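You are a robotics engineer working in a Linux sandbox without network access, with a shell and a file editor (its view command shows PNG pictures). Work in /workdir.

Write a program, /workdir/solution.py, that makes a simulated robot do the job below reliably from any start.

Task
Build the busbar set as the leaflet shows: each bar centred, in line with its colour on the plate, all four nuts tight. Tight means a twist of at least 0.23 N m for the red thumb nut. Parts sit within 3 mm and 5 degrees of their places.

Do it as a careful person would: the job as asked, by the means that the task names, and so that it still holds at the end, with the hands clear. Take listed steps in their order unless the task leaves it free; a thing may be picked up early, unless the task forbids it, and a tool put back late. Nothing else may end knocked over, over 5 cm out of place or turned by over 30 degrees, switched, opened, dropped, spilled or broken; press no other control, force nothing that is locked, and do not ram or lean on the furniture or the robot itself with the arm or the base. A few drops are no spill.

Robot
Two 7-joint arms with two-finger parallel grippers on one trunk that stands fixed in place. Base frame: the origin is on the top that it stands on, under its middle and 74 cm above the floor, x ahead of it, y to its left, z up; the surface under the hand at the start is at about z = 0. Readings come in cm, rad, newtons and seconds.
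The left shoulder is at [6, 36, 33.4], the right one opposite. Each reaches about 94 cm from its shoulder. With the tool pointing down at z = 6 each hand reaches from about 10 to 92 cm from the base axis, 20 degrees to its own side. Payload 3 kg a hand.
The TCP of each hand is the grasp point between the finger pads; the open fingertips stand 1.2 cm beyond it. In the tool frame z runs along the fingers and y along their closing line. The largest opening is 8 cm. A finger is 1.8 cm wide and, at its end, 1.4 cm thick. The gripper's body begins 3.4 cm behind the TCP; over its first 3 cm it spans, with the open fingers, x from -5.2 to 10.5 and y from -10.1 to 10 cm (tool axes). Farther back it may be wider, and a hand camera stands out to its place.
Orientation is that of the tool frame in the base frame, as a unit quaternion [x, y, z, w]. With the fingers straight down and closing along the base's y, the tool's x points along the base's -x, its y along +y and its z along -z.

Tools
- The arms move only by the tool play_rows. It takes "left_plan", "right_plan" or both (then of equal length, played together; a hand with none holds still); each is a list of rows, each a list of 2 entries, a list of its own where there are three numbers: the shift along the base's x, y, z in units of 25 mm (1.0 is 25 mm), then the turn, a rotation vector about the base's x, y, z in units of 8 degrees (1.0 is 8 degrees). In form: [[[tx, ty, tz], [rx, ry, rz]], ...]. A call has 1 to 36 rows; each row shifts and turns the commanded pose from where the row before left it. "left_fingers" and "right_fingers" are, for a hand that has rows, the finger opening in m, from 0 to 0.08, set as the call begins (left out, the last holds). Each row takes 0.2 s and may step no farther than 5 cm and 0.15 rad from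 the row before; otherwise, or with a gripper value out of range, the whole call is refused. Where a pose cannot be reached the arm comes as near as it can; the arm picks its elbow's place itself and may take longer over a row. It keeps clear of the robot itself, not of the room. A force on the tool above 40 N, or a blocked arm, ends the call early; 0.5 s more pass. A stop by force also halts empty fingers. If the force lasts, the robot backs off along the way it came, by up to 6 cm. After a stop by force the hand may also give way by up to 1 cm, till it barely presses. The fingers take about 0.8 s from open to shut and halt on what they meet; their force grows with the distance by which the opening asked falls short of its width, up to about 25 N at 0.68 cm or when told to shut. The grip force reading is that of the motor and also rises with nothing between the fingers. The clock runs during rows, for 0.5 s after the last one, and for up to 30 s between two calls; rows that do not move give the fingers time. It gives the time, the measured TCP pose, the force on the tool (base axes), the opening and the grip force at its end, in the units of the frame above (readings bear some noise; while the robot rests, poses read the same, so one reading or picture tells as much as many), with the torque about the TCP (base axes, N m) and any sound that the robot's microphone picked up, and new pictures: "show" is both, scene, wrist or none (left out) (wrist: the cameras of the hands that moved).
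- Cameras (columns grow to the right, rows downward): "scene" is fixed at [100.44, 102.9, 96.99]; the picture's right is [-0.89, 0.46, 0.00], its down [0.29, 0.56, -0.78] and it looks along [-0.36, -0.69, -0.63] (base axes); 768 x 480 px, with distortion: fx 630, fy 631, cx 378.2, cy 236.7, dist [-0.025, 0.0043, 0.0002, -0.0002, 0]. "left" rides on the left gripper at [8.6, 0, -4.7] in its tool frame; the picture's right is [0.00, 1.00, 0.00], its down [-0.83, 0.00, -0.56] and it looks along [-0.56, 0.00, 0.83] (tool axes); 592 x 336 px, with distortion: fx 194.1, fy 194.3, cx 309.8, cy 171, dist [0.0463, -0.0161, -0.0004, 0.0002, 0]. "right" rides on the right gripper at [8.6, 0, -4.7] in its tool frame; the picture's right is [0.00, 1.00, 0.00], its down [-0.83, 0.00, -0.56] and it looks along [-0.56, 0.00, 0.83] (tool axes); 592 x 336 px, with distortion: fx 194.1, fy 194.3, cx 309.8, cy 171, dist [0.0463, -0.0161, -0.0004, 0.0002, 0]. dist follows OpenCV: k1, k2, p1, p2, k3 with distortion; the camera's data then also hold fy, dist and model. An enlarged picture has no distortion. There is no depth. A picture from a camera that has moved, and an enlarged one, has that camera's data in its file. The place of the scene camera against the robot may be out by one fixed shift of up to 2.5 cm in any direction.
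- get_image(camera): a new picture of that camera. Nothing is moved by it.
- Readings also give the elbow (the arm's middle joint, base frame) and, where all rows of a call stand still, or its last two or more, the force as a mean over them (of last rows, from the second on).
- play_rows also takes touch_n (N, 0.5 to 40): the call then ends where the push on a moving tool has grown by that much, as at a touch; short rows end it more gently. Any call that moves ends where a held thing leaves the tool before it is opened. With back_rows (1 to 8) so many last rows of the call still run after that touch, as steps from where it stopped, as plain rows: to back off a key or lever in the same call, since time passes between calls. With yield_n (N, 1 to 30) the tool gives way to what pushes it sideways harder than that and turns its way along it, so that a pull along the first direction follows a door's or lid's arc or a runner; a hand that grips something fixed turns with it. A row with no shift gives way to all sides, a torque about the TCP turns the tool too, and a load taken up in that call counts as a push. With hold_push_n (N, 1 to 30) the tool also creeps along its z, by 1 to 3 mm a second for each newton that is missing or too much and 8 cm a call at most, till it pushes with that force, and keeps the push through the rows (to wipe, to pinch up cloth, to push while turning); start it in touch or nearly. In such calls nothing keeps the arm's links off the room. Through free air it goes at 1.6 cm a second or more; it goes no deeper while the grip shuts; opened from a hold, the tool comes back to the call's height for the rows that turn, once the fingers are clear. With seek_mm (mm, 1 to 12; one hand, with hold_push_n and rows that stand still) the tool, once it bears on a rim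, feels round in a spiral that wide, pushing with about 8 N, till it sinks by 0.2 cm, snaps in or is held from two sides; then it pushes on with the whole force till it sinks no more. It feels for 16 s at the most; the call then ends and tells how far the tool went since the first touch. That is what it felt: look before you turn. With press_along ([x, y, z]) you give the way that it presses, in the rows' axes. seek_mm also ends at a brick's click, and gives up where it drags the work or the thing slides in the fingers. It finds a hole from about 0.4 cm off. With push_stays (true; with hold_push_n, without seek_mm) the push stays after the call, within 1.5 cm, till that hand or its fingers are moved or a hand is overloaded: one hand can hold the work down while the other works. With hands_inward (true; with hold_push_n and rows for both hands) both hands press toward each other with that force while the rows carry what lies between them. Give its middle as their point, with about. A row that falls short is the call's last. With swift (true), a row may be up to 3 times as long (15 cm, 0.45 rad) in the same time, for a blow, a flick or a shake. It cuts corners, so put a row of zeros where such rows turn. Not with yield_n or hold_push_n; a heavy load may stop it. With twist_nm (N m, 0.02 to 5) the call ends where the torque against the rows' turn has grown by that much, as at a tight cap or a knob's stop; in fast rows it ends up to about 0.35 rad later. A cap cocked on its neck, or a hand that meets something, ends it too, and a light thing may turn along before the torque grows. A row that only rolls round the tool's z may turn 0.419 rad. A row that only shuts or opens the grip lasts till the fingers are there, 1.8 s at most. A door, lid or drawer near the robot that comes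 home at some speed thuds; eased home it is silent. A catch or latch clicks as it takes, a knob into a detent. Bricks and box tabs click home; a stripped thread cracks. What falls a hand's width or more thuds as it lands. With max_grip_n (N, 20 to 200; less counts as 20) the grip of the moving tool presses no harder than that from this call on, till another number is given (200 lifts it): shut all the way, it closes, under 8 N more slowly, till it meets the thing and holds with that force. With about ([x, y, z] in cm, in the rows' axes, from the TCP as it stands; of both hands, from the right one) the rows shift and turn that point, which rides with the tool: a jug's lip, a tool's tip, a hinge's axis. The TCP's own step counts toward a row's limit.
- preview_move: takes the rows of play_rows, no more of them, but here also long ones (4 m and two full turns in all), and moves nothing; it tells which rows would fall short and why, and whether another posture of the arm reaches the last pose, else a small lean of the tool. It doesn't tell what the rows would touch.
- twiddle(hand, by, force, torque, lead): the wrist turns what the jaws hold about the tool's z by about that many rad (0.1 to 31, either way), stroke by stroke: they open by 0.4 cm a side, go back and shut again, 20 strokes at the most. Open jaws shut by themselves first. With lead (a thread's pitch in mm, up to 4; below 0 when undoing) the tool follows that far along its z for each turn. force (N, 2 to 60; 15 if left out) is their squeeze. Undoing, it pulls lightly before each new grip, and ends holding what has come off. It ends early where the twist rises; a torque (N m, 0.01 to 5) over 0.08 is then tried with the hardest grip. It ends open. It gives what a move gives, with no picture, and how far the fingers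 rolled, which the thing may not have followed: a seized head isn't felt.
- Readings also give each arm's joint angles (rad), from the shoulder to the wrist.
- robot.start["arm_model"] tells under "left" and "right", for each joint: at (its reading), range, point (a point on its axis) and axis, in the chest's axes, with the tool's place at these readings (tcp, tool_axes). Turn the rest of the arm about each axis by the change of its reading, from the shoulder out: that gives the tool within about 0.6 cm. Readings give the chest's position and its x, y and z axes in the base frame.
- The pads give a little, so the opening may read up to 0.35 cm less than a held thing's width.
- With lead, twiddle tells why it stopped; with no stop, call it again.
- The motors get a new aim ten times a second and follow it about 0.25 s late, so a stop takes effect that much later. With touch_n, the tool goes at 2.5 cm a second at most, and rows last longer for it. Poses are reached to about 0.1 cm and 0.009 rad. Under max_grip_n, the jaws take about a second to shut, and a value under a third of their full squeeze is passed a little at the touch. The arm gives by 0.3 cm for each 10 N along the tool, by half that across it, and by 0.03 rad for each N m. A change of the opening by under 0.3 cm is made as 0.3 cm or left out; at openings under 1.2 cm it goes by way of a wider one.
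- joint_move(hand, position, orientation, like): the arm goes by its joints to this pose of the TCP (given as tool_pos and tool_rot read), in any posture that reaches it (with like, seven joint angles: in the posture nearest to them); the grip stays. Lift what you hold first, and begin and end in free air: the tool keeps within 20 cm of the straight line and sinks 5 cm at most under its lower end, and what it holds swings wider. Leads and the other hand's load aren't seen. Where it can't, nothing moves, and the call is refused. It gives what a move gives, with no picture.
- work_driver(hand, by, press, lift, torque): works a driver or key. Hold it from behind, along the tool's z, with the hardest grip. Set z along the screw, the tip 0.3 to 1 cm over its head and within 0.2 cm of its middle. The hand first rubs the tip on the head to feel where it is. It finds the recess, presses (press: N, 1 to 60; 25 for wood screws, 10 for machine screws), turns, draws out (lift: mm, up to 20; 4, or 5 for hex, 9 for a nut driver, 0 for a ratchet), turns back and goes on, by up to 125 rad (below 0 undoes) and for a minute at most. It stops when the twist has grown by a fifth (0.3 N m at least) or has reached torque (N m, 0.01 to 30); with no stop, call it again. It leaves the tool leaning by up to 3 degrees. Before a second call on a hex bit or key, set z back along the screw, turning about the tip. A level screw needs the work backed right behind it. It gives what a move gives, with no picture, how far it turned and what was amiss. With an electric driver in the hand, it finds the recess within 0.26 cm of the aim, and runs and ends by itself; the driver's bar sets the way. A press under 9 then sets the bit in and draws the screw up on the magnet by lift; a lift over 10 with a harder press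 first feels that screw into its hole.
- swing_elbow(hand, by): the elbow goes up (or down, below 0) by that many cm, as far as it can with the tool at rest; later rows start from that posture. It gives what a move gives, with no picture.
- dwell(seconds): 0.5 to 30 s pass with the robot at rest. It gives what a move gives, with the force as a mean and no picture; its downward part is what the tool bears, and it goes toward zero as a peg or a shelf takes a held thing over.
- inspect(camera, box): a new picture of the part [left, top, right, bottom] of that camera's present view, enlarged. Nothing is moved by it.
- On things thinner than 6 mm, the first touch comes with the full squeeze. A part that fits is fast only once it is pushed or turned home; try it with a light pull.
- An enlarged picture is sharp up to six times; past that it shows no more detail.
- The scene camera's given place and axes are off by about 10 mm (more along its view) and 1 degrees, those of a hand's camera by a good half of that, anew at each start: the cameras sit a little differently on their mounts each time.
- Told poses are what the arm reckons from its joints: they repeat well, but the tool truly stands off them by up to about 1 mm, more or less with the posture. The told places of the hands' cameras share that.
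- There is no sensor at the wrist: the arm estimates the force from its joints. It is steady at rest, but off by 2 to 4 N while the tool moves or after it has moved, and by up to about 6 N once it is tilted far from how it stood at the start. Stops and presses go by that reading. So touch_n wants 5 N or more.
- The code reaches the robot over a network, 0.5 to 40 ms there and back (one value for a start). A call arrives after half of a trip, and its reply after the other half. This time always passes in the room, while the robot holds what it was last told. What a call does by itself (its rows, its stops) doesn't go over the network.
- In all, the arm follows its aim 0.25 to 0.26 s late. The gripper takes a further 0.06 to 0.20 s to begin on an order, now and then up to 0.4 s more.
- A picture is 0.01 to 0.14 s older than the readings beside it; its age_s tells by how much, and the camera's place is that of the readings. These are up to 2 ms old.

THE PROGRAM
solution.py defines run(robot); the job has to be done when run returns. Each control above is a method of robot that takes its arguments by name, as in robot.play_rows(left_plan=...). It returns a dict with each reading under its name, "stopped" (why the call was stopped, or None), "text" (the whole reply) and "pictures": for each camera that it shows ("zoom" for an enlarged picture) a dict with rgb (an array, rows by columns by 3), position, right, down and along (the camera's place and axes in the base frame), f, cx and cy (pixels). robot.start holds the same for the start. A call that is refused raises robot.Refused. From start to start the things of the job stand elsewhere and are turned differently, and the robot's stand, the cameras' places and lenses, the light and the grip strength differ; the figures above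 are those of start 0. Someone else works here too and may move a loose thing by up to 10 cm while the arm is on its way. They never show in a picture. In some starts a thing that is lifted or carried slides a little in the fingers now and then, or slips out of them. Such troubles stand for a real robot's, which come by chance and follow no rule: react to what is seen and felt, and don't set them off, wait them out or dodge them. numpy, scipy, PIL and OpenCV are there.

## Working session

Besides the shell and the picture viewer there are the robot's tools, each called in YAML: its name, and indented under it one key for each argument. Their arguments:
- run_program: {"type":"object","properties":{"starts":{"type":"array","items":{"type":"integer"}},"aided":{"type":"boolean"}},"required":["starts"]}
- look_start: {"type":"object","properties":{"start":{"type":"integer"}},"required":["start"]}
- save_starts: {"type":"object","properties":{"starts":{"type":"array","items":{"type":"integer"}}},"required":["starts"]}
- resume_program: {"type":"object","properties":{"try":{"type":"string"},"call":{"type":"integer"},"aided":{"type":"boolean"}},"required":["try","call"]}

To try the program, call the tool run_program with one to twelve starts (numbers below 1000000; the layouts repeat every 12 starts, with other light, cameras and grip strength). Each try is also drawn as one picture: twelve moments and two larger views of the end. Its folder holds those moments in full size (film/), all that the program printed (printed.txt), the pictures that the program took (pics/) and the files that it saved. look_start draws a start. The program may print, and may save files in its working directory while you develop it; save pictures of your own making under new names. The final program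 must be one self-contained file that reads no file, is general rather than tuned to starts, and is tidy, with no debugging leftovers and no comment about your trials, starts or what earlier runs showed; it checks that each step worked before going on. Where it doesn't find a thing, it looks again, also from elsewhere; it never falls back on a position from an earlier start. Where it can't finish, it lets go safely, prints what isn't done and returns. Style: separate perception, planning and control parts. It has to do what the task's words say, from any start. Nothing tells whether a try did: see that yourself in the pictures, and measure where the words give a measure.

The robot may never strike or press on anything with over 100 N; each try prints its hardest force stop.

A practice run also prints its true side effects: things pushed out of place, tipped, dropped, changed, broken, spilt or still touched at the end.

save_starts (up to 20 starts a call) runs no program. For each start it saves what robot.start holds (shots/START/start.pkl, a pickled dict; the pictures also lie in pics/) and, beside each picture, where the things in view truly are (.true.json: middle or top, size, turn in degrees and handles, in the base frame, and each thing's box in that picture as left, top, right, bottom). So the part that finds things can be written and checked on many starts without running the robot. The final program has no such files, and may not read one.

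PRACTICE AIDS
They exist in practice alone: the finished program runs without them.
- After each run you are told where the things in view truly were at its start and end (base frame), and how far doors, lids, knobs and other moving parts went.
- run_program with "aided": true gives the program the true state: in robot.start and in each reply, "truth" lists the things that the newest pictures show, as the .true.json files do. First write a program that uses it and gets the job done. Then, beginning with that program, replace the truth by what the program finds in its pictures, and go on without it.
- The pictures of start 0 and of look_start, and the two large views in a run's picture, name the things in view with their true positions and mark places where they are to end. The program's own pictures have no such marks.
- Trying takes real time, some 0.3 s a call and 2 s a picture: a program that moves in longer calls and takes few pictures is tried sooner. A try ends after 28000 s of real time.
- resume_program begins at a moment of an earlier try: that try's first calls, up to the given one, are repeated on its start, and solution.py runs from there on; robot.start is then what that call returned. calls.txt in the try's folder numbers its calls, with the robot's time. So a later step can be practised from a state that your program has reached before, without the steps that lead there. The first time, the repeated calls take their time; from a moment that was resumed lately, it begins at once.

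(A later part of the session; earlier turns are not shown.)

```bash
cd /workdir && cat src/e_job.py
```

```text
# ======================================================================================
# The job
# ======================================================================================

class Trouble(Exception):
    """A step did not work."""


class Job:
    """Keeps track of where things are, and fills the jig's seats one by one."""

    def __init__(self, robot):
        self.arms = [Arm(robot, "left"), Arm(robot, "right")]
        self.jigs = {}              # the jig's pose as each arm reckons it
        self.leaflet = None
        self.loose, self.rack = [], []          # parts
        self.steps, self.built = [], []         # seats
        self.active = self.arms[0]              # the arm that worked last
        self.held = None                        # a grasp
        self.failures = []                      # tool poses of grasps that came to nothing
        self.doubts = []                        # what could not be put right

    # ---- Knowing where things are ----

    def fixed(self, arm):
        jig = self.jigs[arm.side]
        return [Part(JIG, jig, 1), Part(LEAFLET, self.leaflet, 1)] \
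            + [Part(seat.shape, jig @ seat.pose, 1) for seat in self.built]

    def go(self, arm, goal, opening=None):
        """Takes an arm across the table, with the other one out of its way."""
        self.park(self.other(arm))
        self.active = arm
        return self.travel(arm, goal, opening)

    def reach(self, arm, goal, opening):
        if not self.go(arm, goal, opening):
            raise Trouble(f"the {arm.side} hand was held up on its way")

    def other(self, arm):
        return self.arms[arm is self.arms[0]]

    def park(self, arm):
        if not arm.is_at(PARKS[arm.side]) and self.travel(arm, PARKS[arm.side]):
            arm.unwind()

    def travel(self, arm, goal, opening=None):
        """A load keeps to the jig's line, away from the bench's edge and the small parts that lie there."""
        def follow(end):
            if arm.posture is not PLAIN:
                route = plan_route(arm.pose, end, arm.posture.height - 0.5, None)
            elif self.held and self.held.arm is arm:
                route = plan_route(arm.pose, end, CARRY + self.held.hold[2, 3], self.leaflet,
                                   self.jigs[arm.side][0, 3] + LANES[-1])
            else:
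                route = plan_route(arm.pose, end, TRANSIT, self.leaflet)
            clear = count_clear([arm.pose] + route, self.leaflet)
            return arm.move(*route[:clear], opening=opening) and all(arm.feel(p, force=15) for p in route[clear:])

        wanted = arm.posture_for(goal)
        for posture in (PLAIN, wanted):
            if arm.posture not in (posture, wanted):
                if not (follow(arm.gate(arm.posture)) and arm.change_posture(posture)):
                    return False
        return follow(goal) and arm.is_at(goal)

    def survey(self):
        """Finds the jig, calibrates both cameras on it, and looks over the table."""
        jig = self.first_sight(self.arms[0])
        for arm in self.arms:
            views = self.calibrate(arm, jig)
            jig = self.jigs[arm.side]
            if self.leaflet is None:
                self.steps = plan_steps(lane_colours(views[0], jig))
                self.leaflet = self.sight_leaflet(arm, jig)
            self.look_over(arm, LOOKOUTS[0], list(GRIPS))
        self.rack = plan_rack(self.loose)

    def first_sight(self, arm):
        for y, yaw in ((0, 0), (-12, -20), (14, 0), (0, -60)):
            self.go(arm, downward((50, y, 26), yaw, 20))
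            fit = find_jig(arm.look(), (45, y))
            if fit and merit(fit) > 0.45:
                return pose((*fit.pose[:2, 3], PLATE_HEIGHT), heading(fit.pose))
        raise Trouble("the jig was not found")

    def calibrate(self, arm, jig):
        """Looks at the jig from several sides, which tells how the camera sits on its mount."""
        sightings, views = [], []
        for y, yaw in ((-8, 0), (8, 0), (2, -90), (0, -165), (-4, -45), (0, -130), (3, 20)):
            self.go(arm, downward(jig[:3, 3] + (0, arm.sign * y, 17), arm.sign * yaw))
            view = arm.look()
            p = search(view, JIG, jig, spread((2, 2, 1.2), (0, 0, 2)), spread([0.4] * 3, [1] * 3))
            fit = refine([view], JIG, p, spread((2, 2, 1), (2, 2, 10)), reaches=(5, 4, 3, 2, 2))
            if fit.quality > 0.65:
                sightings.append((view.told, inverse(view.camera) @ fit.pose))
                views.append(view)
            if len(views) >= 4:
                mount, where, miss = solve_mount(sightings, jig)
                if miss < 2.5:
                    for view in views:
                        view.camera = view.told @ mount
                    arm.mount, arm.balance, self.jigs[arm.side] = mount, plate_balance(views[0], where), where
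                    return views
        raise Trouble(f"the {arm.side} camera's pictures of the jig do not agree")

    def sight_leaflet(self, arm, jig):
        for y, tilt in ((0, -10), (8, -20), (-8, -20)):
            self.go(arm, downward(jig[:3, 3] + (0, y, 19), -arm.sign * 165, tilt))
            fit = find_leaflet(arm.look(), jig)
            if fit.quality > 0.65:
                return fit.pose
        raise Trouble("the leaflet was not found")

    def keep(self, parts):
        """Takes the surest parts of each shape for the loose ones, as many as are still needed."""
        needed = Counter(seat.shape for step in self.steps for seat in self.unbuilt(step))
        ranked = sorted(parts, key=lambda part: part.merit, reverse=True)
        self.loose = [part for shape in needed for part in [p for p in ranked if p.shape is shape][:needed[shape]]]

    def note(self, arm, view, shape, middle, radius):
        """Adds the parts of this shape that a picture shows to the loose ones, and returns them."""
        fixed = self.fixed(arm)
        fits = locate(view, shape, stock_rest(shape), middle, radius, bulk_of(fixed), 3 if radius < 20 else 7)
        parts = consistent([Part(shape, fit.pose, merit(fit)) for fit in fits
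                            if merit(fit) > (0.3 if shape is NUT else 0.55)], fixed)
        self.keep(consistent(self.loose + parts, fixed))
        return parts

    def look_over(self, arm, lookouts, shapes):
        for lookout in lookouts[arm.side]:
            self.go(arm, lookout, opening=8)
            view = arm.look()
            for shape in shapes:
                self.note(arm, view, shape, lookout[:2, 3], 28)

    def search_round(self, shape, point):
        """Seeks a part that may lie any way, and adds it to the loose ones if a closer look bears it out."""
        arm = self.arms[int(point[1] < -3)]
        known = self.fixed(arm) + self.loose
        surroundings = solids_of(known), [part.pose for part in known if part.shape is shape]

        def look_round(middle, points=None):
            return [arm.look(points) for view in plan_views(arm, middle) if self.go(arm, view, opening=8)]

        def parts_in(views, middle, radius):
            fits = locate_fallen(views, shape, np.array(middle[:2]), radius, *surroundings)
            parts = [Part(shape, righted(shape, fit.pose), merit(fit)) for fit in fits]
            return [part for part in parts if part.merit > 0.4 and is_in_work_area(part)]

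        wide = look_round(point)
        for guess in parts_in(wide, point, 22)[:3]:
            close = look_round(centre_of(guess), corners(shape, guess.pose, 2))
            for part in parts_in(close + wide * (shape is not NUT), centre_of(guess), 6)[:1]:
                if part.merit > 0.65:
                    self.keep(self.loose + [part])
                    return

    def others(self, part):
        return [other for other in self.loose
                if other.shape is not part.shape or np.linalg.norm(centre_of(other) - centre_of(part)) > 0.8]

    def obstacles(self, part):
        return bulk_of(self.fixed(self.active) + self.rack + COLUMNS + self.others(part))

    def searches(self, shape):
        """Looks for parts of this shape ever more widely, pausing after each look."""
        yield
        for lookouts in LOOKOUTS:
            for arm in (self.active, self.other(self.active)):
                yield self.look_over(arm, lookouts, [shape])
        for point in DISTRICTS:
            yield self.search_round(shape, point)

    def find(self, seat):
        """The grasp of a loose part for this seat; one that has fallen comes first."""
        def appeal(grasp):
            part, jig = grasp.part, self.jigs[grasp.arm.side]
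            urgency = 4 * is_on_jig(part, jig) + (grasp.room > 0 and not is_at_rest(part))
            effort = 0.02 * abs(grasp.hold[0, 3]) + 0.015 * gap(part.pose, jig @ seat.pose)[0] * (seat.shape is NUT)
            return urgency + grasp.room + min(part.merit, 0.75) - effort

        for _ in self.searches(seat.shape):
            grasps = [self.grasp_of(part, self.arms) for part in self.loose if part.shape is seat.shape]
            if grasps:
                return max(grasps, key=appeal)
        raise Trouble(f"no {seat.shape.name} was found")

    def grasp_of(self, part, arms):
        return plan_grasp(arms, part, self.obstacles(part), self.failures)

    # ---- Taking a part ----

    def follow(self, grasp):
        """Looks down on a part that someone may have moved, and plans its grasp anew."""
        arm, part = grasp.arm, grasp.part
        self.go(arm, overview(arm, tool_of(grasp)), opening=8)
        self.loose = self.others(part)
        seen = self.note(arm, arm.look(), part.shape, part.pose[:2, 3], 13)
        if not seen:
            raise Trouble(f"the {part.shape.name} is not where it was seen")
        return self.grasp_of(min(seen, key=lambda other: gap(other.pose, part.pose)[0]), [arm])

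    def aim(self, grasp, blockers):
        """The grasp as a close picture corrects it; None if the part does not lie there that way."""
        shape, p = grasp.part.shape, grasp.part.pose
        view = grasp.arm.look(corners(shape, p, 1.5))
        fit = fit_lying(view, shape, p, 0.8, blockers)
        if fit.quality < 0.6 or fit.colour < 0.25 or gap(fit.pose, p)[0] > 0.6 \
                or true_roll([view], shape, fit.pose, blockers):
            return None
        return grasp._replace(part=grasp.part._replace(pose=fit.pose))

    def approach(self, grasp):
        """Brings the open fingers over the part."""
        for _ in range(4 if is_at_rest(grasp.part) else 1):
            if is_at_rest(grasp.part):
                grasp = self.follow(grasp)
            tool = tool_of(grasp)
            if not self.go(grasp.arm, backed(tool, max(2.0, 7.2 - tool[2, 3])), opening=grasp.opening):
                self.failures.append(tool)
                raise Trouble(f"the hand did not get over the {grasp.part.shape.name}")
            aimed = self.aim(grasp, solids_of(self.fixed(grasp.arm) + self.others(grasp.part)))
            if aimed:
                return aimed
        self.loose = self.others(grasp.part)
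        raise Trouble(f"the {grasp.part.shape.name} is not where it was seen")

    def take(self, grasp):
        """Goes down on the part and shuts the fingers; on a flat one as deep as its ground lets them."""
        arm, shape, tool = grasp.arm, grasp.part.shape, tool_of(grasp)
        flat = roll_of(grasp.hold) and shape.thin
        self.loose = self.others(grasp.part)
        self.failures.append(tool)

        def above():
            return -(inverse(tool) @ arm.pose)[2, 3]

        arm.move(backed(tool, above()))
        arm.feel(backed(arm.pose, -above() - 0.6 * flat), force=7, step=0.4 if is_at_rest(grasp.part) else 0.2)
        if above() > (0.45 if flat else 0.2):
            arm.withdraw(3)
            raise Trouble(f"the fingers met something on their way to the {shape.name}")
        arm.set_fingers(0)
        if abs(arm.opening - grip_width(shape, grasp.hold)) > 0.4 or arm.opening < EMPTY:
            arm.set_fingers(grasp.opening)
            arm.withdraw(3)
            raise Trouble(f"the fingers missed the {shape.name}")
        self.failures.pop()
        self.held = grasp._replace(hold=grasp.hold @ pose((inverse(tool) @ arm.pose)[:3, 3] * (1, 0, 1)))

    def hand_over(self):
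        """Passes a part that is held from the wrong side to the other hand."""
        giver, shape = self.held.arm, self.held.part.shape
        meeting, hold = plan_handover(giver, shape, self.held.hold)
        self.bring(meeting)
        part = Part(shape, self.look_at_held()[1] @ pose(yaw=180), 1)
        grasp = Grasp(self.other(giver), part, hold, grip_width(shape, hold) + 1.8)
        if not (self.travel(grasp.arm, backed(tool_of(grasp), 15), grasp.opening)
                and grasp.arm.move(backed(tool_of(grasp), 3), step=1.5)):
            raise Trouble(f"the other hand did not get to the {shape.name}")
        self.take(self.aim(grasp, placed_boxes(hand_boxes(giver.opening), giver.pose)) or grasp)
        giver.set_fingers(giver.opening + 2)
        giver.withdraw(15)

    def check_grip(self):
        if self.held.arm.opening < EMPTY:
            raise Trouble(f"the {self.held.part.shape.name} has slipped out of the fingers")

    def bring(self, goal):
        """Carries the held part to this pose."""
        self.check_grip()
        arrived = self.go(self.held.arm, goal @ self.held.hold)
        self.check_grip()
        if not arrived:
            raise Trouble(f"the hand was held up on its way with the {self.held.part.shape.name}")

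    def look_at_held(self):
        """Measures how the part sits in the fingers; returns the picture and the part's pose."""
        arm, shape = self.held.arm, self.held.part.shape
        self.check_grip()
        view = arm.look(corners(shape, arm.pose @ inverse(self.held.hold), 1.5) if shape is NUT else None)
        fit = fit_held(view, shape, arm.pose, self.held.hold)
        if fit.quality < 0.5:
            raise Trouble(f"the {shape.name} does not sit in the fingers as it should")
        self.held = self.held._replace(hold=inverse(fit.pose) @ arm.pose)
        return view, fit.pose

    # ---- Putting it in its seat ----

    def sight_jig(self, arm, view, part, doubt):
        blockers = placed_boxes(solids_of(self.fixed(arm)[2:] + [part]), np.eye(4), 0.08)
        return refine([view], JIG, self.jigs[arm.side], spread((1, 1, 0.4), (1, 1, 3)) * doubt, blockers).pose

    def align(self, place, height):
        """Holds the part exactly over a place on the jig; returns that place as the camera saw it."""
        arm, shape = self.held.arm, self.held.part.shape
        ends = np.array([(-1, 0, 0), (1, 0, 0)]) * (0 if shape is NUT else STUD_Y)
        for _ in range(2):
            view, p = self.look_at_held()
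            goal = self.sight_jig(arm, view, Part(shape, p, 1), 0.01 if shape is NUT else 0.05) @ place
            if np.abs(carry(inverse(goal) @ p, ends) - ends)[:, :2].max() < 0.06:
                break
            arm.move(raised(goal, height) @ self.held.hold)
        return goal

    def insert(self, seat):
        """Lowers the held part into its seat. A thin one may bear early, having slid in the fingers unseen."""
        arm, jig = self.held.arm, self.jigs[self.held.arm.side]
        place = seat.pose @ plan_turn(arm, seat.shape, jig @ seat.pose, self.held.hold,
                                      placed_boxes(LEAFLET.bulk, self.leaflet))
        height = seat.entry + 0.6 - seat.pose[2, 3]
        self.bring(raised(jig @ place, CARRY - (jig @ place)[2, 3]))
        self.look_at_held()
        for slack in (0.65, 1.05, 1.45) if seat.shape.thin else (0.25,) * 3:
            arm.feel(raised(jig @ place, height) @ self.held.hold)
            goal = self.align(place, height)
            level = (goal @ self.held.hold)[2, 3]
            arm.lower(level - (0.3 if seat.shape is NUT else 0.1))
            for _ in range(2):
                if arm.pose[2, 3] > level + 0.25 and arm.opening > EMPTY:
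                    arm.seek(0.4 if seat.shape is NUT else 0.2)
            self.check_grip()
            if arm.pose[2, 3] < level + slack:
                return
            arm.rise(level + height + 0.3 - arm.pose[2, 3], step=1.0)
        raise Trouble(f"the {seat.shape.name} does not go into its seat")

    def release(self):
        arm, grip = self.held.arm, GRIPS[self.held.part.shape]
        arm.set_fingers(grip.width + grip.spare)
        self.held = None
        arm.rise(3, step=1.0)

    def measure(self, arm, seat):
        """Where pictures from above show the part against its seat; None if it is not near there.
        A thin part is seen broadside, with each of its ends enlarged."""
        shape, jig = seat.shape, self.jigs[arm.side]
        self.go(arm, overview(arm, jig @ downward(seat.pose[:3, 3], 0) if shape.thin else arm.pose), opening=8)
        view = arm.look()
        jig = self.sight_jig(arm, view, Part(shape, jig @ seat.pose, 1), 0.1)
        neighbours = [Part(other.shape, jig @ other.pose, 1) for other in self.built if other is not seat]
        blockers = placed_boxes(solids_of(neighbours), np.eye(4), -0.05)
        if shape.thin:
            ends = [arm.look(carry(jig @ seat.pose, [shape.size * (end, 0, 1)])) for end in (-0.5, 0.5)]
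            fit = fit_slotted(view, ends, shape, jig @ seat.pose, blockers)
        else:
            fit = fit_seated(view, shape, jig @ seat.pose, blockers)
        return inverse(jig @ seat.pose) @ fit.pose if fit.quality > 0.5 and fit.colour > 0.25 else None

    def nudge(self, arm, seat, along):
        """Slides a barrier, or a bar by its end, along its slots to the middle."""
        grip, goal = GRIPS[seat.shape], self.jigs[arm.side] @ seat.pose
        hold = downward(grip.height * Z, 0)
        spot = goal @ pose((along + 11.4 * arm.sign * (seat.shape is not BARRIER)) * X)
        grasp = Grasp(arm, Part(seat.shape, spot @ plan_turn(arm, seat.shape, spot, hold, []), 1), hold,
                      grip.width + grip.spare)
        self.reach(arm, backed(tool_of(grasp), 3), grasp.opening)
        self.take(grasp)
        arm.move(pose(0.1 * Z - along * goal[:3, 0]) @ arm.pose)
        self.release()

    def confirm(self, arm, seat):
        for last in (False, False, True):
            offset = self.measure(arm, seat)
            if offset is None or np.linalg.norm(offset[1:3, 3]) > 0.3 or gap(offset, np.eye(4))[1] > 3:
                break
            if seat.shape.thin and abs(offset[0, 3]) > 0.15 and not last:
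                self.nudge(arm, seat, offset[0, 3])
            elif abs(offset[0, 3]) < 0.25:
                print(f"{seat.name}: {10 * np.linalg.norm(offset[:3, 3]):.1f} mm from its place")
                return
        raise Trouble(f"the {seat.name} is not in its place")

    def review(self):
        """Centres the bars and barriers again, which later work may have shifted."""
        for seat in self.built:
            try:
                if seat.shape.thin:
                    self.confirm(self.active, seat)
            except Trouble as trouble:
                self.doubts.append(str(trouble))

    # ---- The nuts ----

    def sight_nut(self, arm, seat):
        """The nut between the open fingers: its height over the plate, and the angle of its ribs."""
        jig = self.jigs[arm.side]
        p = raised(jig @ seat.pose, arm.pose[2, 3] - GRIPS[NUT].height - (jig @ seat.pose)[2, 3])
        view = arm.look(corners(NUT, p, 1.5))
        p = search(view, NUT, p, spread((0.1, 0.1, 0.9), (0, 0, 0)), spread([0.1] * 3, [1] * 3))
        fit = refine([view], NUT, p, spread((0.04, 0.04, 1), (1, 1, 0.01)), prior=jig @ seat.pose)
        if fit.quality < 0.5:
            raise Trouble(f"{seat.name} is not on its stud")
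        return (inverse(jig) @ fit.pose)[2, 3], rib_angle(view, fit.pose)

    def run_down(self, seat):
        """Screws the held nut down to just above the shroud: one that bears alone would tilt its clamp."""
        arm = self.held.arm
        height = self.sight_nut(arm, seat)[0]
        if height > THREAD_TOP + 0.3:
            raise Trouble(f"{seat.name} has not sunk onto its thread")
        self.held, left = None, (THREAD_TOP - NUT_SEAT - 0.1) / THREAD_PITCH * 360
        for _ in range(8):
            left -= arm.screw(left)
            if left < 60:
                height = self.sight_nut(arm, seat)[0]
                if height < NUT_SEAT + 0.35:
                    break
                left = (height - NUT_SEAT - 0.2) / THREAD_PITCH * 360
        arm.rise(3)
        if arm.is_wound():
            self.park(arm)
        if height > NUT_SEAT + 0.5:
            raise Trouble(f"{seat.name} has not run down its stud")

    def stroke(self, arm, limit):
        """Turns the nut between the fingers by one stroke, or till it bears the limit; returns what it bore."""
        idle = np.mean([arm.roll(-STROKE / 7) for _ in range(7)])
        arm.set_fingers(0)
        torques, bore = [0.0, 0.0], 0.0
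        while len(torques) < 16 and bore < limit:
            torques.append(arm.roll(STROKE / 14) - idle)
            bore = np.mean(sorted(torques)[-3:])
        self.last = np.round(torques[2:], 2), round(idle, 2), round(bore, 2), arm.reply[arm.side + "_finger_force"]  # DEBUG
        arm.set_fingers(4.5)
        arm.roll(STROKE / 14 * (16 - len(torques)))
        return bore

    def tighten(self, seat, limit):
        """Turns a nut up to the limit or till it stands against the fingers; where these slip at a small torque,
        further strokes still ease it on. Returns the torque that it bears, and whether it has turned."""
        arm = self.arms[int(seat.pose[1, 3] < 0)]
        goal, hold = self.jigs[arm.side] @ pose((*seat.pose[:2, 3], NUT_SEAT)), downward(GRIPS[NUT].height * Z, 0)
        tool = goal @ plan_turn(arm, NUT, goal, hold, []) @ pose(yaw=-STROKE / 2) @ hold
        self.reach(arm, raised(tool, 2), opening=4.5)
        arm.lower(tool[2, 3], step=0.5)
        angle, torques, stood = self.sight_nut(arm, seat)[1], [], 0
        for _ in range(12):
            torques.append(self.stroke(arm, limit))
            before, angle = angle, self.sight_nut(arm, seat)[1]
            stood = stood + 1 if abs(wrap(before - angle - 3, 360 / RIBS)) < 6 else 0
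            DEBUG("   ", seat.name, *self.last, round((before - angle + 3) % 30 - 3, 1))
            if torques[-1] > limit or stood >= (1 if torques[-1] > FIRM else 3):
                break
        arm.rise(3)
        return np.median(torques[-max(stood, 1):]), stood < len(torques)

    def tighten_all(self):
        """Snugs the nuts crosswise, then goes round till none of them turns any more."""
        nuts = [seat for seat in self.built if seat.shape is NUT]
        for seat in nuts:
            self.tighten(seat, SNUG)
        for _ in range(5):
            torques, turned = zip(*[self.tighten(seat, AMPLE) for seat in nuts])
            if not any(turned):
                break
        for seat, torque in zip(nuts, torques):
            print(f"{seat.name}: bears {torque:.2f} N m")
            if torque < TIGHT:
                self.doubts.append(f"{seat.name} may not be tight")

    # ---- The whole job, and getting over mishaps ----

    def fill(self, seat, grasp):
        self.make_room(grasp)
        self.take(self.approach(grasp))
        self.held.arm.rise(2.5, step=0.8)
        while roll_of(self.held.hold):
            if is_on_rim(self.held):
                raise Trouble("the nut stood on its rim and has to be laid flat")
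            self.hand_over()
        self.insert(seat)
        if seat.shape is NUT:
            self.run_down(seat)
        else:
            self.release()
            self.confirm(self.active, seat)
        self.built.append(seat)

    def make_room(self, grasp):
        """Draws a part that lies too close to its neighbour aside with the shut fingertips."""
        arm, part = grasp.arm, grasp.part
        shift = plan_drag(grasp, self.obstacles(part))
        if shift is None:
            return
        tool = downward(centre_of(part) + FINGERTIP * Z, heading(tool_of(grasp) @ FLIP))
        self.reach(arm, raised(tool, 4), opening=0)
        arm.lower(tool[2, 3] - 0.3)
        arm.drag(shift)
        arm.rise(3)
        self.loose = self.others(part)
        raise Trouble(f"the {part.shape.name} left the fingers no room and was drawn aside")

    def put_down(self):
        """Lays the held part on a free spot; a nut that is held by its rim's sides tips over flat."""
        arm, part = self.held.arm, self.held.part
        tool = plan_clearing(arm, part.shape, self.held.hold, 42 * is_on_rim(self.held), self.obstacles(part))
        self.go(arm, raised(tool, 8))
        arm.lower(tool[2, 3] - 0.3)
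        self.held = None
        arm.set_fingers(arm.opening + 1.5)
        arm.rise(4, step=1.0)

    def let_go(self):
        if self.held and self.held.arm.opening > EMPTY:
            self.put_down()
        self.held = None

    def recover(self, shape):
        """Frees the hand and finds out where the part lies now."""
        self.let_go()
        self.search_round(shape, self.active.pose[:2, 3])

    def build(self, step):
        """Fills the seats of one step, first those whose parts are easy to get at."""
        if step[0].shape is SHROUD:
            self.review()
        for _ in range(len(step) + MISHAPS):
            waiting = self.unbuilt(step)
            if not waiting:
                return
            for seat in waiting:
                grasp = self.find(seat)
                if grasp.room > 0 or is_on_jig(grasp.part, self.jigs[grasp.arm.side]):
                    break
            try:
                self.fill(seat, grasp)
            except Trouble as trouble:
                print(f"{seat.name}: {trouble}; trying again")
                self.recover(seat.shape)
        raise Trouble("too many mishaps in one step")

    def unbuilt(self, seats):
        return [seat for seat in seats if not any(seat is other for other in self.built)]

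    def leave(self):
        """Lets go and takes both hands away from the work."""
        self.let_go()
        for arm in (self.active, self.other(self.active)):
            self.park(arm)


def run(robot):
    job = Job(robot)
    try:
        job.survey()
        for step in job.steps:
            job.build(step)
        job.tighten_all()
        print("Built, but " + "; ".join(job.doubts) if job.doubts else "The busbar set is built.")
    except (Trouble, robot.Refused) as trouble:
        left = [seat.name for step in job.steps for seat in job.unbuilt(step)]
        undone = ", ".join(left + ["tightening the nuts"]) if job.steps else "all steps"
        print(f"Stopped: {trouble}. Not done: {undone}.")
    finally:
        job.leave()
```

```bash
cd /workdir && cat src/c_control.py src/d_planning.py
```

```text
# ======================================================================================
# Control
# ======================================================================================

FLIP = pose(pitch=180)              # turns an upright frame into the tool's, and back
SHOULDER_X, SHOULDER_Y = 6.0, 36.0
EMPTY = 0.08                        # shut fingers that hold nothing read less than this
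STILL = [[0, 0, 0], [0, 0, 0]]

# Close to its own foot an arm needs its hand tucked in under the wrist, one way round or the other.
# For each posture: the tool's heading against the arm when the last joint is in the middle of its range,
# and the place (distance from the shoulder's axis, height) and joints at which the arm changes over.
Posture = namedtuple("Posture", "middle radius height joints")
PLAIN = Posture(-45, 36, 15, [-0.28, -0.19, 0.0, 2.85, 0.0, 0.48, -0.79])
TUCKED = [Posture(87, 27, 12, [-1.26, 0.22, 1.12, 2.61, 2.7, -0.47, -1.1]),
          Posture(183, 27, 12, [0.71, 0.22, -1.12, 2.61, -2.7, -0.47, -0.47])]
CHANGE_AZIMUTH = 16


def downward(xyz, yaw, tilt=0.0):
    """A tool pose with the fingers down; a tilt turns its camera towards the vertical."""
    return pose(xyz, yaw) @ FLIP @ pose(pitch=tilt)


class Chain:
    """Where an arm's joint angles put its tool."""

    def __init__(self, start, side):
        model = start["arm_model"][side]
        chest = frame(start["chest position"], Rotation.from_matrix(np.transpose(start["chest axes"])).as_matrix())
        self.rest = np.array(model["at"])
        self.points, self.axes = carry(chest, model["point"]), unit(np.array(model["axis"])) @ chest[:3, :3].T
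        self.tool = chest @ frame(model["tcp"], Rotation.from_matrix(np.transpose(model["tool_axes"])).as_matrix())

    def tool_at(self, joints):
        result = np.eye(4)
        turns = Rotation.from_rotvec(self.axes * (joints - self.rest)[:, None]).as_matrix()
        for point, turn in zip(self.points, turns):
            result = result @ frame(point - turn @ point, turn)
        return result @ self.tool


class Arm:
    """One arm with its gripper and its camera."""

    def __init__(self, robot, side):
        self.robot, self.side = robot, side
        self.sign = 1 if side == "left" else -1
        self.mount, self.balance = np.eye(4), np.ones(3)
        self.camera_places, self.posture, self.chain = [], PLAIN, Chain(robot.start, side)
        lens = robot.start["pictures"][side]
        self.lens = lens["f"], np.array([lens["cx"], lens["cy"]]), lens.get("dist", (0, 0))
        self.picture_size = np.array(lens["rgb"].shape[1::-1])
        self.take(robot.start)

    def take(self, reply):
        """Takes over the readings of a reply; true if the call ran to its end."""
        self.reply = reply
        self.pose = frame(reply[self.side + "_tool_pos"],
                          Rotation.from_quat(reply[self.side + "_tool_rot"]).as_matrix())
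        self.opening = reply[self.side + "_grip_width"]
        self.force = np.array(reply[self.side + "_wrist_force"])
        self.torque = reply[self.side + "_wrist_torque"][2]
        self.joints = reply[self.side + "_joint angles"]
        self.pictured = False
        return not reply["stopped"]

    def polar(self, p):
        """A pose's distance from the shoulder's axis, and its azimuth."""
        x, y = p[:2, 3] - (SHOULDER_X, self.sign * SHOULDER_Y)
        return np.hypot(x, y), np.degrees(np.arctan2(y, x))

    def winding(self, p, posture):
        """How far a tool pose turns the last joint from the middle of its range."""
        return wrap(heading(p @ FLIP) - self.polar(p)[1] - self.sign * posture.middle)

    def posture_for(self, p):
        if self.polar(p)[0] > (31.5 if self.posture is PLAIN else 32.5):
            return PLAIN
        return min(TUCKED, key=lambda posture: abs(self.winding(p, posture)) - 30 * (posture is self.posture))

    def gate(self, posture):
        """The pose at which the arm takes up a posture, or leaves it."""
        shoulder = pose((SHOULDER_X, self.sign * SHOULDER_Y, 0), self.sign * CHANGE_AZIMUTH)
        return shoulder @ downward((posture.radius, 0, posture.height), self.sign * posture.middle)

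    def reach(self, tool, joints):
        try:
            return self.take(self.robot.joint_move(
                hand=self.side, position=tool[:3, 3].tolist(), like=[float(angle) for angle in joints],
                orientation=Rotation.from_matrix(tool[:3, :3]).as_quat().tolist()))
        except self.robot.Refused:
            return False

    def change_posture(self, posture, steps=6):
        """Goes over to the posture in steps, each of which tilts a held part only a little."""
        for joints in np.linspace(self.joints, posture.joints, steps + 1)[1:]:
            holding = self.opening > EMPTY
            if not self.reach(self.chain.tool_at(joints), joints) and holding == (self.opening > EMPTY):
                break
        self.posture = min([PLAIN] + TUCKED, key=lambda p: abs(p.joints[4] - self.joints[4]))
        return self.posture is posture

    def is_wound(self):
        """Whether the elbow has wandered from its place over the line from shoulder to hand."""
        return self.posture is PLAIN and max(abs(self.joints[2]), abs(self.joints[4])) > 0.8

    def unwind(self):
        joints = list(self.joints)
        joints[0], joints[2], joints[4] = -self.sign * float(np.radians(self.polar(self.pose)[1])), 0.0, 0.0
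        return self.reach(self.pose, joints)

    def rows_through(self, targets, step, turn_step=8.0):
        """Rows that lead through the poses, turning the way round that the wrist allows."""
        path = [self.pose]
        wound = self.sign * (np.degrees(self.joints[6]) + 45)
        wound += wrap(self.winding(self.pose, self.posture) - wound)
        for target in targets:
            start = path[-1]
            spin = self.winding(target, self.posture) - wound + self.polar(target)[1] - self.polar(start)[1]
            if abs(wrap(spin)) < 10:
                spin = wrap(spin)
            wound += spin - self.polar(target)[1] + self.polar(start)[1]
            lean = Rotation.from_matrix((pose(yaw=-spin) @ target)[:3, :3] @ start[:3, :3].T).as_rotvec()
            shift = target[:3, 3] - start[:3, 3]
            count = int(np.ceil(max(np.linalg.norm(shift) / step,
                                    np.linalg.norm(spin * Z + np.degrees(lean)) / turn_step, 1e-6)))
            shares = np.r_[np.arange(0.5, count), count] / count if step > 1 and count > 1 \
                else np.arange(1, count + 1) / count
            path += [frame(start[:3, 3] + t * shift, pose(yaw=spin * t)[:3, :3]
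                           @ Rotation.from_rotvec(lean * t).as_matrix() @ start[:3, :3]) for t in shares]
        # The robot rounds each row, so every row makes up for what those before it left out.
        rows, place, axes = [], self.pose[:3, 3], self.pose[:3, :3]
        for p in path[1:]:
            shift = np.round(p[:3, 3] - place, 2)
            turn = np.round(Rotation.from_matrix(p[:3, :3] @ axes.T).as_rotvec(), 3)
            place, axes = place + shift, Rotation.from_rotvec(turn).as_matrix() @ axes
            rows.append([(shift / 2.5).tolist(), (np.degrees(turn) / 8).tolist()])
        return rows

    def play(self, rows, opening=None, **options):
        if opening is not None:
            options[self.side + "_fingers"] = float(np.clip(opening, 0, 8)) / 100
        for first in range(0, len(rows), 36):
            if not self.take(self.robot.play_rows(**{self.side + "_plan": rows[first:first + 36]}, **options)):
                return False
        return True

    def move(self, *targets, step=4.0, opening=None):
        """Goes through the poses and comes to rest; true if nothing stopped it."""
        return self.play(self.rows_through(targets, step) + [STILL], opening)

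    def feel(self, target, force=8.0, step=0.5):
        """Goes slowly to the pose; false if it touched something on the way."""
        return self.play(self.rows_through([target], step) + [STILL], touch_n=force)

    def rise(self, height, step=2.0):
        return height <= 0 or self.move(raised(self.pose, height), step=step)

    def withdraw(self, distance):
        return self.move(backed(self.pose, distance), step=1.0 + distance / 10)

    def lower(self, level, force=7.0, step=0.3):
        """Goes straight down to this height; false if it touched something on the way."""
        return self.feel(raised(self.pose, level - self.pose[2, 3]), force, step)

    def seek(self, width):
        """Presses lightly and feels round till the held part sinks."""
        self.play([STILL] * 3, hold_push_n=8, seek_mm=10 * width)

    def drag(self, shift):
        """Presses lightly on what lies under the fingertips and draws it along."""
        self.play([STILL] * 3 + self.rows_through([pose(shift) @ self.pose], 0.3) + [STILL], hold_push_n=8)

    def screw(self, angle):
        """Turns a free-running nut down by this angle at most; returns how far the fingers rolled."""
        self.take(self.robot.twiddle(hand=self.side, by=float(np.clip(np.radians(angle), 0.1, 31)), force=15,
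                                     torque=0.08, lead=10 * THREAD_PITCH))
        return np.degrees(self.reply.get("fingers rolled", 0.0))

    def roll(self, angle):
        """Turns the hand clockwise about the vertical; returns the torque against that."""
        count = int(abs(angle) / 8) + 1
        self.play([[[0, 0, 0], [0, 0, -angle / 8 / count]]] * count)
        return self.torque

    def is_at(self, p):
        distance, angle = gap(self.pose, p)
        return distance < 0.4 and angle < 2.0

    def set_fingers(self, opening):
        return self.play([STILL], opening)

    def fingers(self, margin=0.1):
        return placed_boxes(finger_boxes(self.opening), self.pose, margin)

    def box_around(self, points):
        """The part of the camera's picture that shows these points."""
        focal, centre, dist = self.lens
        local = carry(inverse(self.pose @ self.camera_place() @ self.mount), points)
        flat = (local[:, :2] / np.maximum(local[:, 2:], 0.5)).clip(-1.7, 1.7)
        square = (flat ** 2).sum(1, keepdims=True).clip(0, 3)
        pixels = centre + focal * flat * (1 + dist[0] * square + dist[1] * square ** 2)
        half = np.clip(np.ptp(pixels, axis=0) / 2 + 8, self.picture_size / 10, self.picture_size / 2)
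        middle = np.clip((pixels.min(0) + pixels.max(0)) / 2, half, self.picture_size - half)
        return np.r_[middle - half, middle + half]

    def camera_place(self):
        first = self.camera_places[0]
        return first @ twist(np.mean([untwist(inverse(first) @ p) for p in self.camera_places], axis=0))

    def look(self, points=None):
        """A new picture, enlarged to the points if any are given. The camera's told place is finer
        than the tool's reading, so it also sharpens the tool's pose."""
        box = np.r_[0, 0, self.picture_size] if points is None else self.box_around(points)
        picture = self.robot.inspect(camera=self.side, box=[int(v) for v in box])["pictures"]["zoom"]
        view = View(picture, self.mount, self.balance)
        if not self.pictured:
            self.camera_places.append(inverse(self.pose) @ view.told)
        self.pose, self.pictured = view.told @ inverse(self.camera_place()), True
        view.blockers = self.fingers()
        return view


# ======================================================================================
# Planning
# ======================================================================================

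# A place on the jig: the part's pose there, and the height at which its underside can first catch.
Seat = namedtuple("Seat", "name shape pose entry")
Part = namedtuple("Part", "shape pose merit")
# How an upright part is held: places of the TCP along it, its height, the width between the pads, and how
# much wider the fingers may go in its seat; then the places for a part that has to change hands.
Grip = namedtuple("Grip", "places height width spare outer")
# hold is the tool's pose in the part's frame, lean the roll by which a leaning part rights itself as the
# fingers shut, and room what is left round the hand.
Grasp = namedtuple("Grasp", "arm part hold opening lean room", defaults=(0.0, 0.0))

GRIPS = {
    SUPPORT: Grip((0, -3.4, 3.4), 2.75, 2.8, 0.7, (-4.2, -5.8)),
    BARRIER: Grip((0, -3, 3, -4.5, 4.5), 4.65, 0.3, 1.0, (-3, -4.5)),
    CLAMP: Grip((-1.7, 1.7, -5.4, 5.4), 2.2, 2.8, 0.8, (-3, -5.4)),
    SHROUD: Grip((0,), 1.9, 1.6, 1.2, (0,)),
    NUT: Grip((0,), 1.55, 2.9, 0.9, (0,)),
    **{bar: Grip((0, -3, 3, -4.5, 4.5), 1.9, 0.5, 1.0, (-3, -4.5)) for bar in BARS.values()},
}
TRANSIT = 16.0          # the height at which an empty hand crosses the table
CARRY = 10.0            # the height of a carried part's underside, clear of all that stands on the jig
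SNUG, TIGHT, FIRM, AMPLE = 0.2, 0.23, 0.42, 0.55        # torques on a nut, N m
STROKE = 105.0          # how far the hand turns a nut in one grip: a nut that follows ends half a rib off
SWEEP = 14.5            # how far the hand or a carried part stands out from the TCP
PARKS = {"left": downward((45, 48, 30), -45), "right": downward((45, -48, 30), 45)}
WORK_WIDTH = 116.0      # the stretch of the bench that belongs to the job; other people's things stand beyond it
MISHAPS = 10            # how often a step is taken up again
MEETING = (55, 0, 22)   # where a part changes hands
COLUMNS = [Part(COLUMN, pose((SHOULDER_X, side * SHOULDER_Y, 0)), 1) for side in (-1, 1)]

# Poses from which a hand overlooks the table: a first round, and a second one from other sides.
LOOKOUTS = [
    {"left": [downward((60, 10, 21), 0, 22), downward((44, 31, 21), 0, 22)],
     "right": [downward((60, -14, 21), 0, 22), downward((54, -38, 21), 0, 22), downward((38, -46, 21), 0, 22)]},
    {"left": [downward((60, 12, 21), -90, 22), downward((42, 32, 21), -90, 22), downward((50, 5, 24), -150, 15)],
     "right": [downward((60, -10, 21), 90, 22), downward((56, -36, 21), 90, 22), downward((40, -42, 21), 90, 22)]},
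]
# Places round which a part is sought that may have fallen over or rolled away.
DISTRICTS = [(61, 0), (43, -3), (58, -30), (36, -38), (59, 26), (38, 28), (55, -52)]


def plan_steps(colours):
    """The seats of each of the leaflet's steps; the nuts go crosswise."""
    sides = (("right", -STUD_Y), ("left", STUD_Y))
    return [[Seat(f"{side} support", SUPPORT, pose((0, y, 0)), STUD_TOP) for side, y in sides],
            [Seat(f"{colour} bar", BARS[colour], pose((x, 0, BAR_SEAT), 90), SUPPORT.size[2])
             for colour, x in zip(colours, LANES)],
            [Seat(f"barrier {k + 1}", BARRIER, pose(((k - 1) * PITCH, 0, BARRIER_SEAT), 90), SUPPORT.size[2])
             for k in range(3)],
            [Seat(f"{side} clamp", CLAMP, pose((0, y, CLAMP_SEAT)), STUD_TOP) for side, y in sides],
            [Seat("shroud", SHROUD, pose((0, 0, SHROUD_SEAT), 90), STUD_TOP)],
            [Seat(f"nut {k + 1}", NUT, pose((*STUDS[stud], THREAD_TOP)), STUD_TOP)
             for k, stud in enumerate((3, 0, 1, 2))]]


def stock_rest(shape):
    """How a part lies before it is used: upright, on the table or in the rack."""
    return pose(RACK_SEAT * Z) if shape.thin else np.eye(4)


def is_at_rest(part):
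    return part.pose[2, 2] > 0.997 and abs(part.pose[2, 3] - stock_rest(part.shape)[2, 3]) < 0.25


def righted(shape, p):
    """The most upright of the poses in which a part looks the same."""
    if p[2, 2] < 0 and shape.thin:
        p = p @ shape.rolled(180)
    return p @ pose(yaw=np.degrees(np.arctan2(p[2, 1], p[2, 0]))) if shape is NUT else p


def centre_of(part):
    return (part.pose @ part.shape.middle)[:3, 3]


def is_in_work_area(part):
    _, y, z = centre_of(part)
    return abs(y) < WORK_WIDTH / 2 and -0.1 < z < CARRY


def is_on_jig(part, jig):
    return bool((np.abs(carry(inverse(jig), centre_of(part))) < JIG.size / 2)[:2].all())


def plan_rack(parts):
    """The rack, from the row of bars and barriers that stand in it."""
    thin = [part for part in parts if part.shape.thin]
    rows = [[p.pose for p in thin if abs((inverse(first.pose) @ p.pose)[0, 3]) < 3
             and abs(wrap(heading(p.pose) - heading(first.pose), 180)) < 4] for first in thin]
    row = max(rows, key=len, default=[])
    across = [(inverse(row[0]) @ p)[1, 3] for p in row]
    return [Part(RACK, raised(row[0] @ pose((min(across) + max(across)) / 2 * Y), -RACK_SEAT), 1)] if row else []


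def turns(shape):
    """The turns about its z that leave a part as it was."""
    return [pose(yaw=yaw) for yaw in range(0, 360, 360 // RIBS if shape is NUT else 180)]


def bulk_of(parts):
    return [box for part in parts for box in placed_boxes(part.shape.bulk, part.pose)]


def solids_of(parts):
    return [box for part in parts for box in placed_boxes(part.shape.solids, part.pose)]


def consistent(parts, fixed):
    """The parts that lie in the work area, and neither inside a fixed thing nor inside a surer part."""
    kept = []
    for part in sorted(parts, key=lambda p: (p.merit > 0.7 and p.shape is not NUT, p.merit), reverse=True):
        if is_in_work_area(part) and clearance(bulk_of([part]), bulk_of(fixed + kept)) > -0.12:
            kept.append(part)
    return kept


def strain(arm, tool):
    """How awkward a tool pose is for an arm: 0 for easy ones, about 1 at its limits."""
    posture, radius = arm.posture_for(tool), arm.polar(tool)[0]
    winding = abs(arm.winding(tool, posture))
    return (ramp(winding, 95, 160) + winding / 1000 + max(0.0, (radius - 45) / 40) ** 2
            + max(0.0, (23 - radius) / 3) + 0.1 * (posture is not PLAIN))


def tool_of(grasp):
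    return grasp.part.pose @ grasp.hold @ pose(roll=grasp.lean)


def roll_of(hold):
    """Which side of the part faces the hand: 0 for its top, else a quarter or half roll."""
    return 90 * round(np.degrees(np.arctan2(hold[1, 2], -hold[2, 2])) / 90)


def is_on_rim(grasp):
    return grasp.part.shape is NUT and abs(roll_of(grasp.hold)) == 90


def grip_width(shape, hold):
    return shape.size[2] if abs(hold[2, 1]) > 0.7 else GRIPS[shape].width


def plan_holds(shape, roll):
    """Holds from one side of a part. From any but its top they leave room for the other hand."""
    grip = GRIPS[shape]
    if roll == 0:
        return [downward((place, 0, grip.height), 0) for place in grip.places]
    thickness = shape.size[1 if roll % 180 else 2]
    height = (shape.size[2] - thickness) / 2 + max(FINGERTIP + 0.05, thickness - 0.9)
    return [shape.rolled(roll) @ downward((place, 0, height), 90 * (shape is NUT)) for place in grip.outer]


def plan_opening(tool, width, obstacles):
    """The widest opening that leaves the hand room, and that room."""
    def room(opening):
        hand = placed_boxes(hand_boxes(opening), tool)
        return min(0.3, clearance(hand[:4], obstacles), clearance(hand[4:], obstacles + [TABLE]) - 0.4)
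    return max(((width + slack, room(width + slack)) for slack in (1.3, 0.9, 0.55)),
               key=lambda option: option[1] + 0.05 * option[0])


def plan_grasp(arms, part, obstacles, failures=()):
    """The best way to take a part, however it lies. failures: tool poses that have been tried in vain."""
    shape, ranked = part.shape, []
    for turn in turns(shape):
        p = part.pose @ turn
        roll = max((0, 90, 180, -90), key=lambda angle: (p @ shape.rolled(angle))[2, 2])
        for hold in plan_holds(shape, roll):
            slant = np.arcsin(np.clip((p @ hold)[2, 1], -0.75, 0.75))
            for lean in {0.0, slant * (0.02 < abs(slant) < 0.25), slant - np.clip(slant, -0.25, 0.25)}:
                tool = p @ hold @ pose(roll=np.degrees(lean))
                width = grip_width(shape, hold) / np.cos(lean) + 2 * FINGERTIP * abs(np.tan(lean))
                opening, room = plan_opening(backed(tool, 0.2 * (roll != 0)), width, obstacles)
                cost = -8 * room + 0.1 * abs(hold[0, 3]) + abs(lean) + tool[2, 2]
                cost += sum(0.4 * (distance < 1) * (1 + (angle < 20))
                            for distance, angle in (gap(tool, other) for other in failures))
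                ranked += [(cost + strain(arm, tool),
                            Grasp(arm, part._replace(pose=p), hold, opening, np.degrees(lean), room)) for arm in arms]
    return min(ranked, key=lambda entry: entry[0])[1]


def plan_handover(giver, shape, hold):
    """The part's pose at the meeting of the hands, and the other hand's hold with the part's ends swapped.

    A long part is taken by its far end, a quarter roll nearer to its top. For a nut that is upside down
    the hands meet face to face, with their fingers crossed.
    """
    if shape is NUT:
        p = pose(MEETING, roll=-90 * giver.sign) @ downward((0, 0, 0), -45 * giver.sign) @ inverse(hold)
        holds = [downward(GRIPS[NUT].height * Z, yaw) for yaw in (0, 180)]
        return p, max(holds, key=lambda other: (p @ pose(yaw=180) @ other)[2, 0])
    roll = roll_of(hold)
    p = min((pose(MEETING, yaw) @ inverse(shape.rolled(roll - 45 * np.sign(roll))) for yaw in (0, 180)),
            key=lambda p: giver.sign * (p @ hold)[1, 2])
    return p, min(plan_holds(shape, 90 * np.sign(roll) - roll), key=lambda other: other[0, 3])


def plan_drag(grasp, obstacles):
    """The shift that frees a part which leaves the fingers no room; None if there is no need or no way."""
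    def gain(shift):
        moved = part._replace(pose=pose(shift) @ part.pose)
        return finger_room(plan_grasp([grasp.arm], moved, obstacles), obstacles) \
            + 3 * min(0.0, clearance(placed_boxes(part.shape.bulk, raised(moved.pose, 0.2)), obstacles))

    part = grasp.part
    if finger_room(grasp, obstacles) > -0.1 or (part.shape.thin and not roll_of(grasp.hold)):
        return None
    best = max((length * pose(yaw=heading(part.pose) + yaw)[:3, 0]
                for length in (2.5, 1.2, 5) for yaw in (90, -90, 0, 180)), key=gain)
    return best if gain(best) > -0.1 else None


def finger_room(grasp, obstacles):
    return min(0.2, clearance(placed_boxes(finger_boxes(grasp.opening), backed(tool_of(grasp), 0.3)), obstacles))


def plan_clearing(arm, shape, hold, tilt, obstacles):
    """The tool's pose with the held part on a free spot of the table."""
    def appeal(tool):
        room = clearance(placed_boxes(hand_boxes(6), tool) + [body_box(shape, tool @ inverse(hold), 1.0)], obstacles)
        return 2 * room - strain(arm, backed(tool, 20)) - 0.1 * tool[0, 3]

    tools = [downward((x, arm.sign * y, 0), -arm.sign * yaw, tilt)
             for x in (54, 58, 62) for y in range(-10, 41, 5) for yaw in (90, 180, 270)]
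    return max((raised(tool, -corners(shape, tool @ inverse(hold), 0)[:, 2].min()) for tool in tools), key=appeal)


def plan_turn(arm, shape, goal, hold, obstacles):
    """Which way round the part best goes to its goal."""
    def cost(turn):
        tool = goal @ turn @ hold
        return strain(arm, tool) - min(clearance(placed_boxes(hand_boxes(0), tool), obstacles), 2.0)
    return min(turns(shape), key=cost)


def plan_route(start, goal, height, leaflet, lane=np.inf):
    """Poses that lead up to the height, in to the lane (an x), round the front of the leaflet and down to the goal."""
    route = [raised(p, max(0.0, height - p[2, 3])) for p in (start, goal)]
    distance, angle = gap(*route)
    if leaflet is not None and (distance > 15 or angle > 60):
        front = carry(leaflet, [(side * LEAFLET.size[0] / 2, 5.5, 0) for side in (-1, 1)])[:, 0].max() + SWEEP
        lane = max(lane, front, goal[0, 3])
        route[1:1] = [pose((np.clip(p[0, 3], front, lane) - p[0, 3]) * X) @ p for p in route]
    route = [start] + route + [goal]
    return [b for a, b in zip(route, route[1:]) if max(gap(a, b)) > 0.001] or [goal]


def count_clear(route, leaflet):
    """How many legs of a route come before one that leads down among things, or close to the leaflet."""
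    board = [] if leaflet is None else placed_boxes(LEAFLET.bulk, leaflet)
    for count, (a, b) in enumerate(zip(route, route[1:])):
        if b[2, 3] < min(a[2, 3], TRANSIT) - 1.5 and np.linalg.norm(a[:2, 3] - b[:2, 3]) < 1 \
                or clearance(placed_boxes(hand_boxes(0), b), board) < 0.5:
            return count
    return len(route) - 1


def overview(arm, tool):
    """The pose from which the hand's camera looks down on what the tool would grasp."""
    posture = arm.posture_for(tool)
    height, tilt = (TRANSIT, 14) if posture is PLAIN else (posture.height, 0)
    return downward((*tool[:2, 3], height), heading(tool @ FLIP), tilt)


def plan_views(arm, point):
    """Poses in easy reach from which the hand's camera sees a place from three sides."""
    views = []
    for x, y, yaw in ((1, 9, 0), (1, -9, 0), (7, -6, -90)):
        view = downward((max(point[0] + x, 44), np.clip(point[1] + arm.sign * y, -58, 58), 19), arm.sign * yaw, 20)
        radius, azimuth = arm.polar(view)
        views.append(pose(pose(yaw=azimuth)[:3, 0] * min(0.0, 67 - radius)) @ view)
    return views
```

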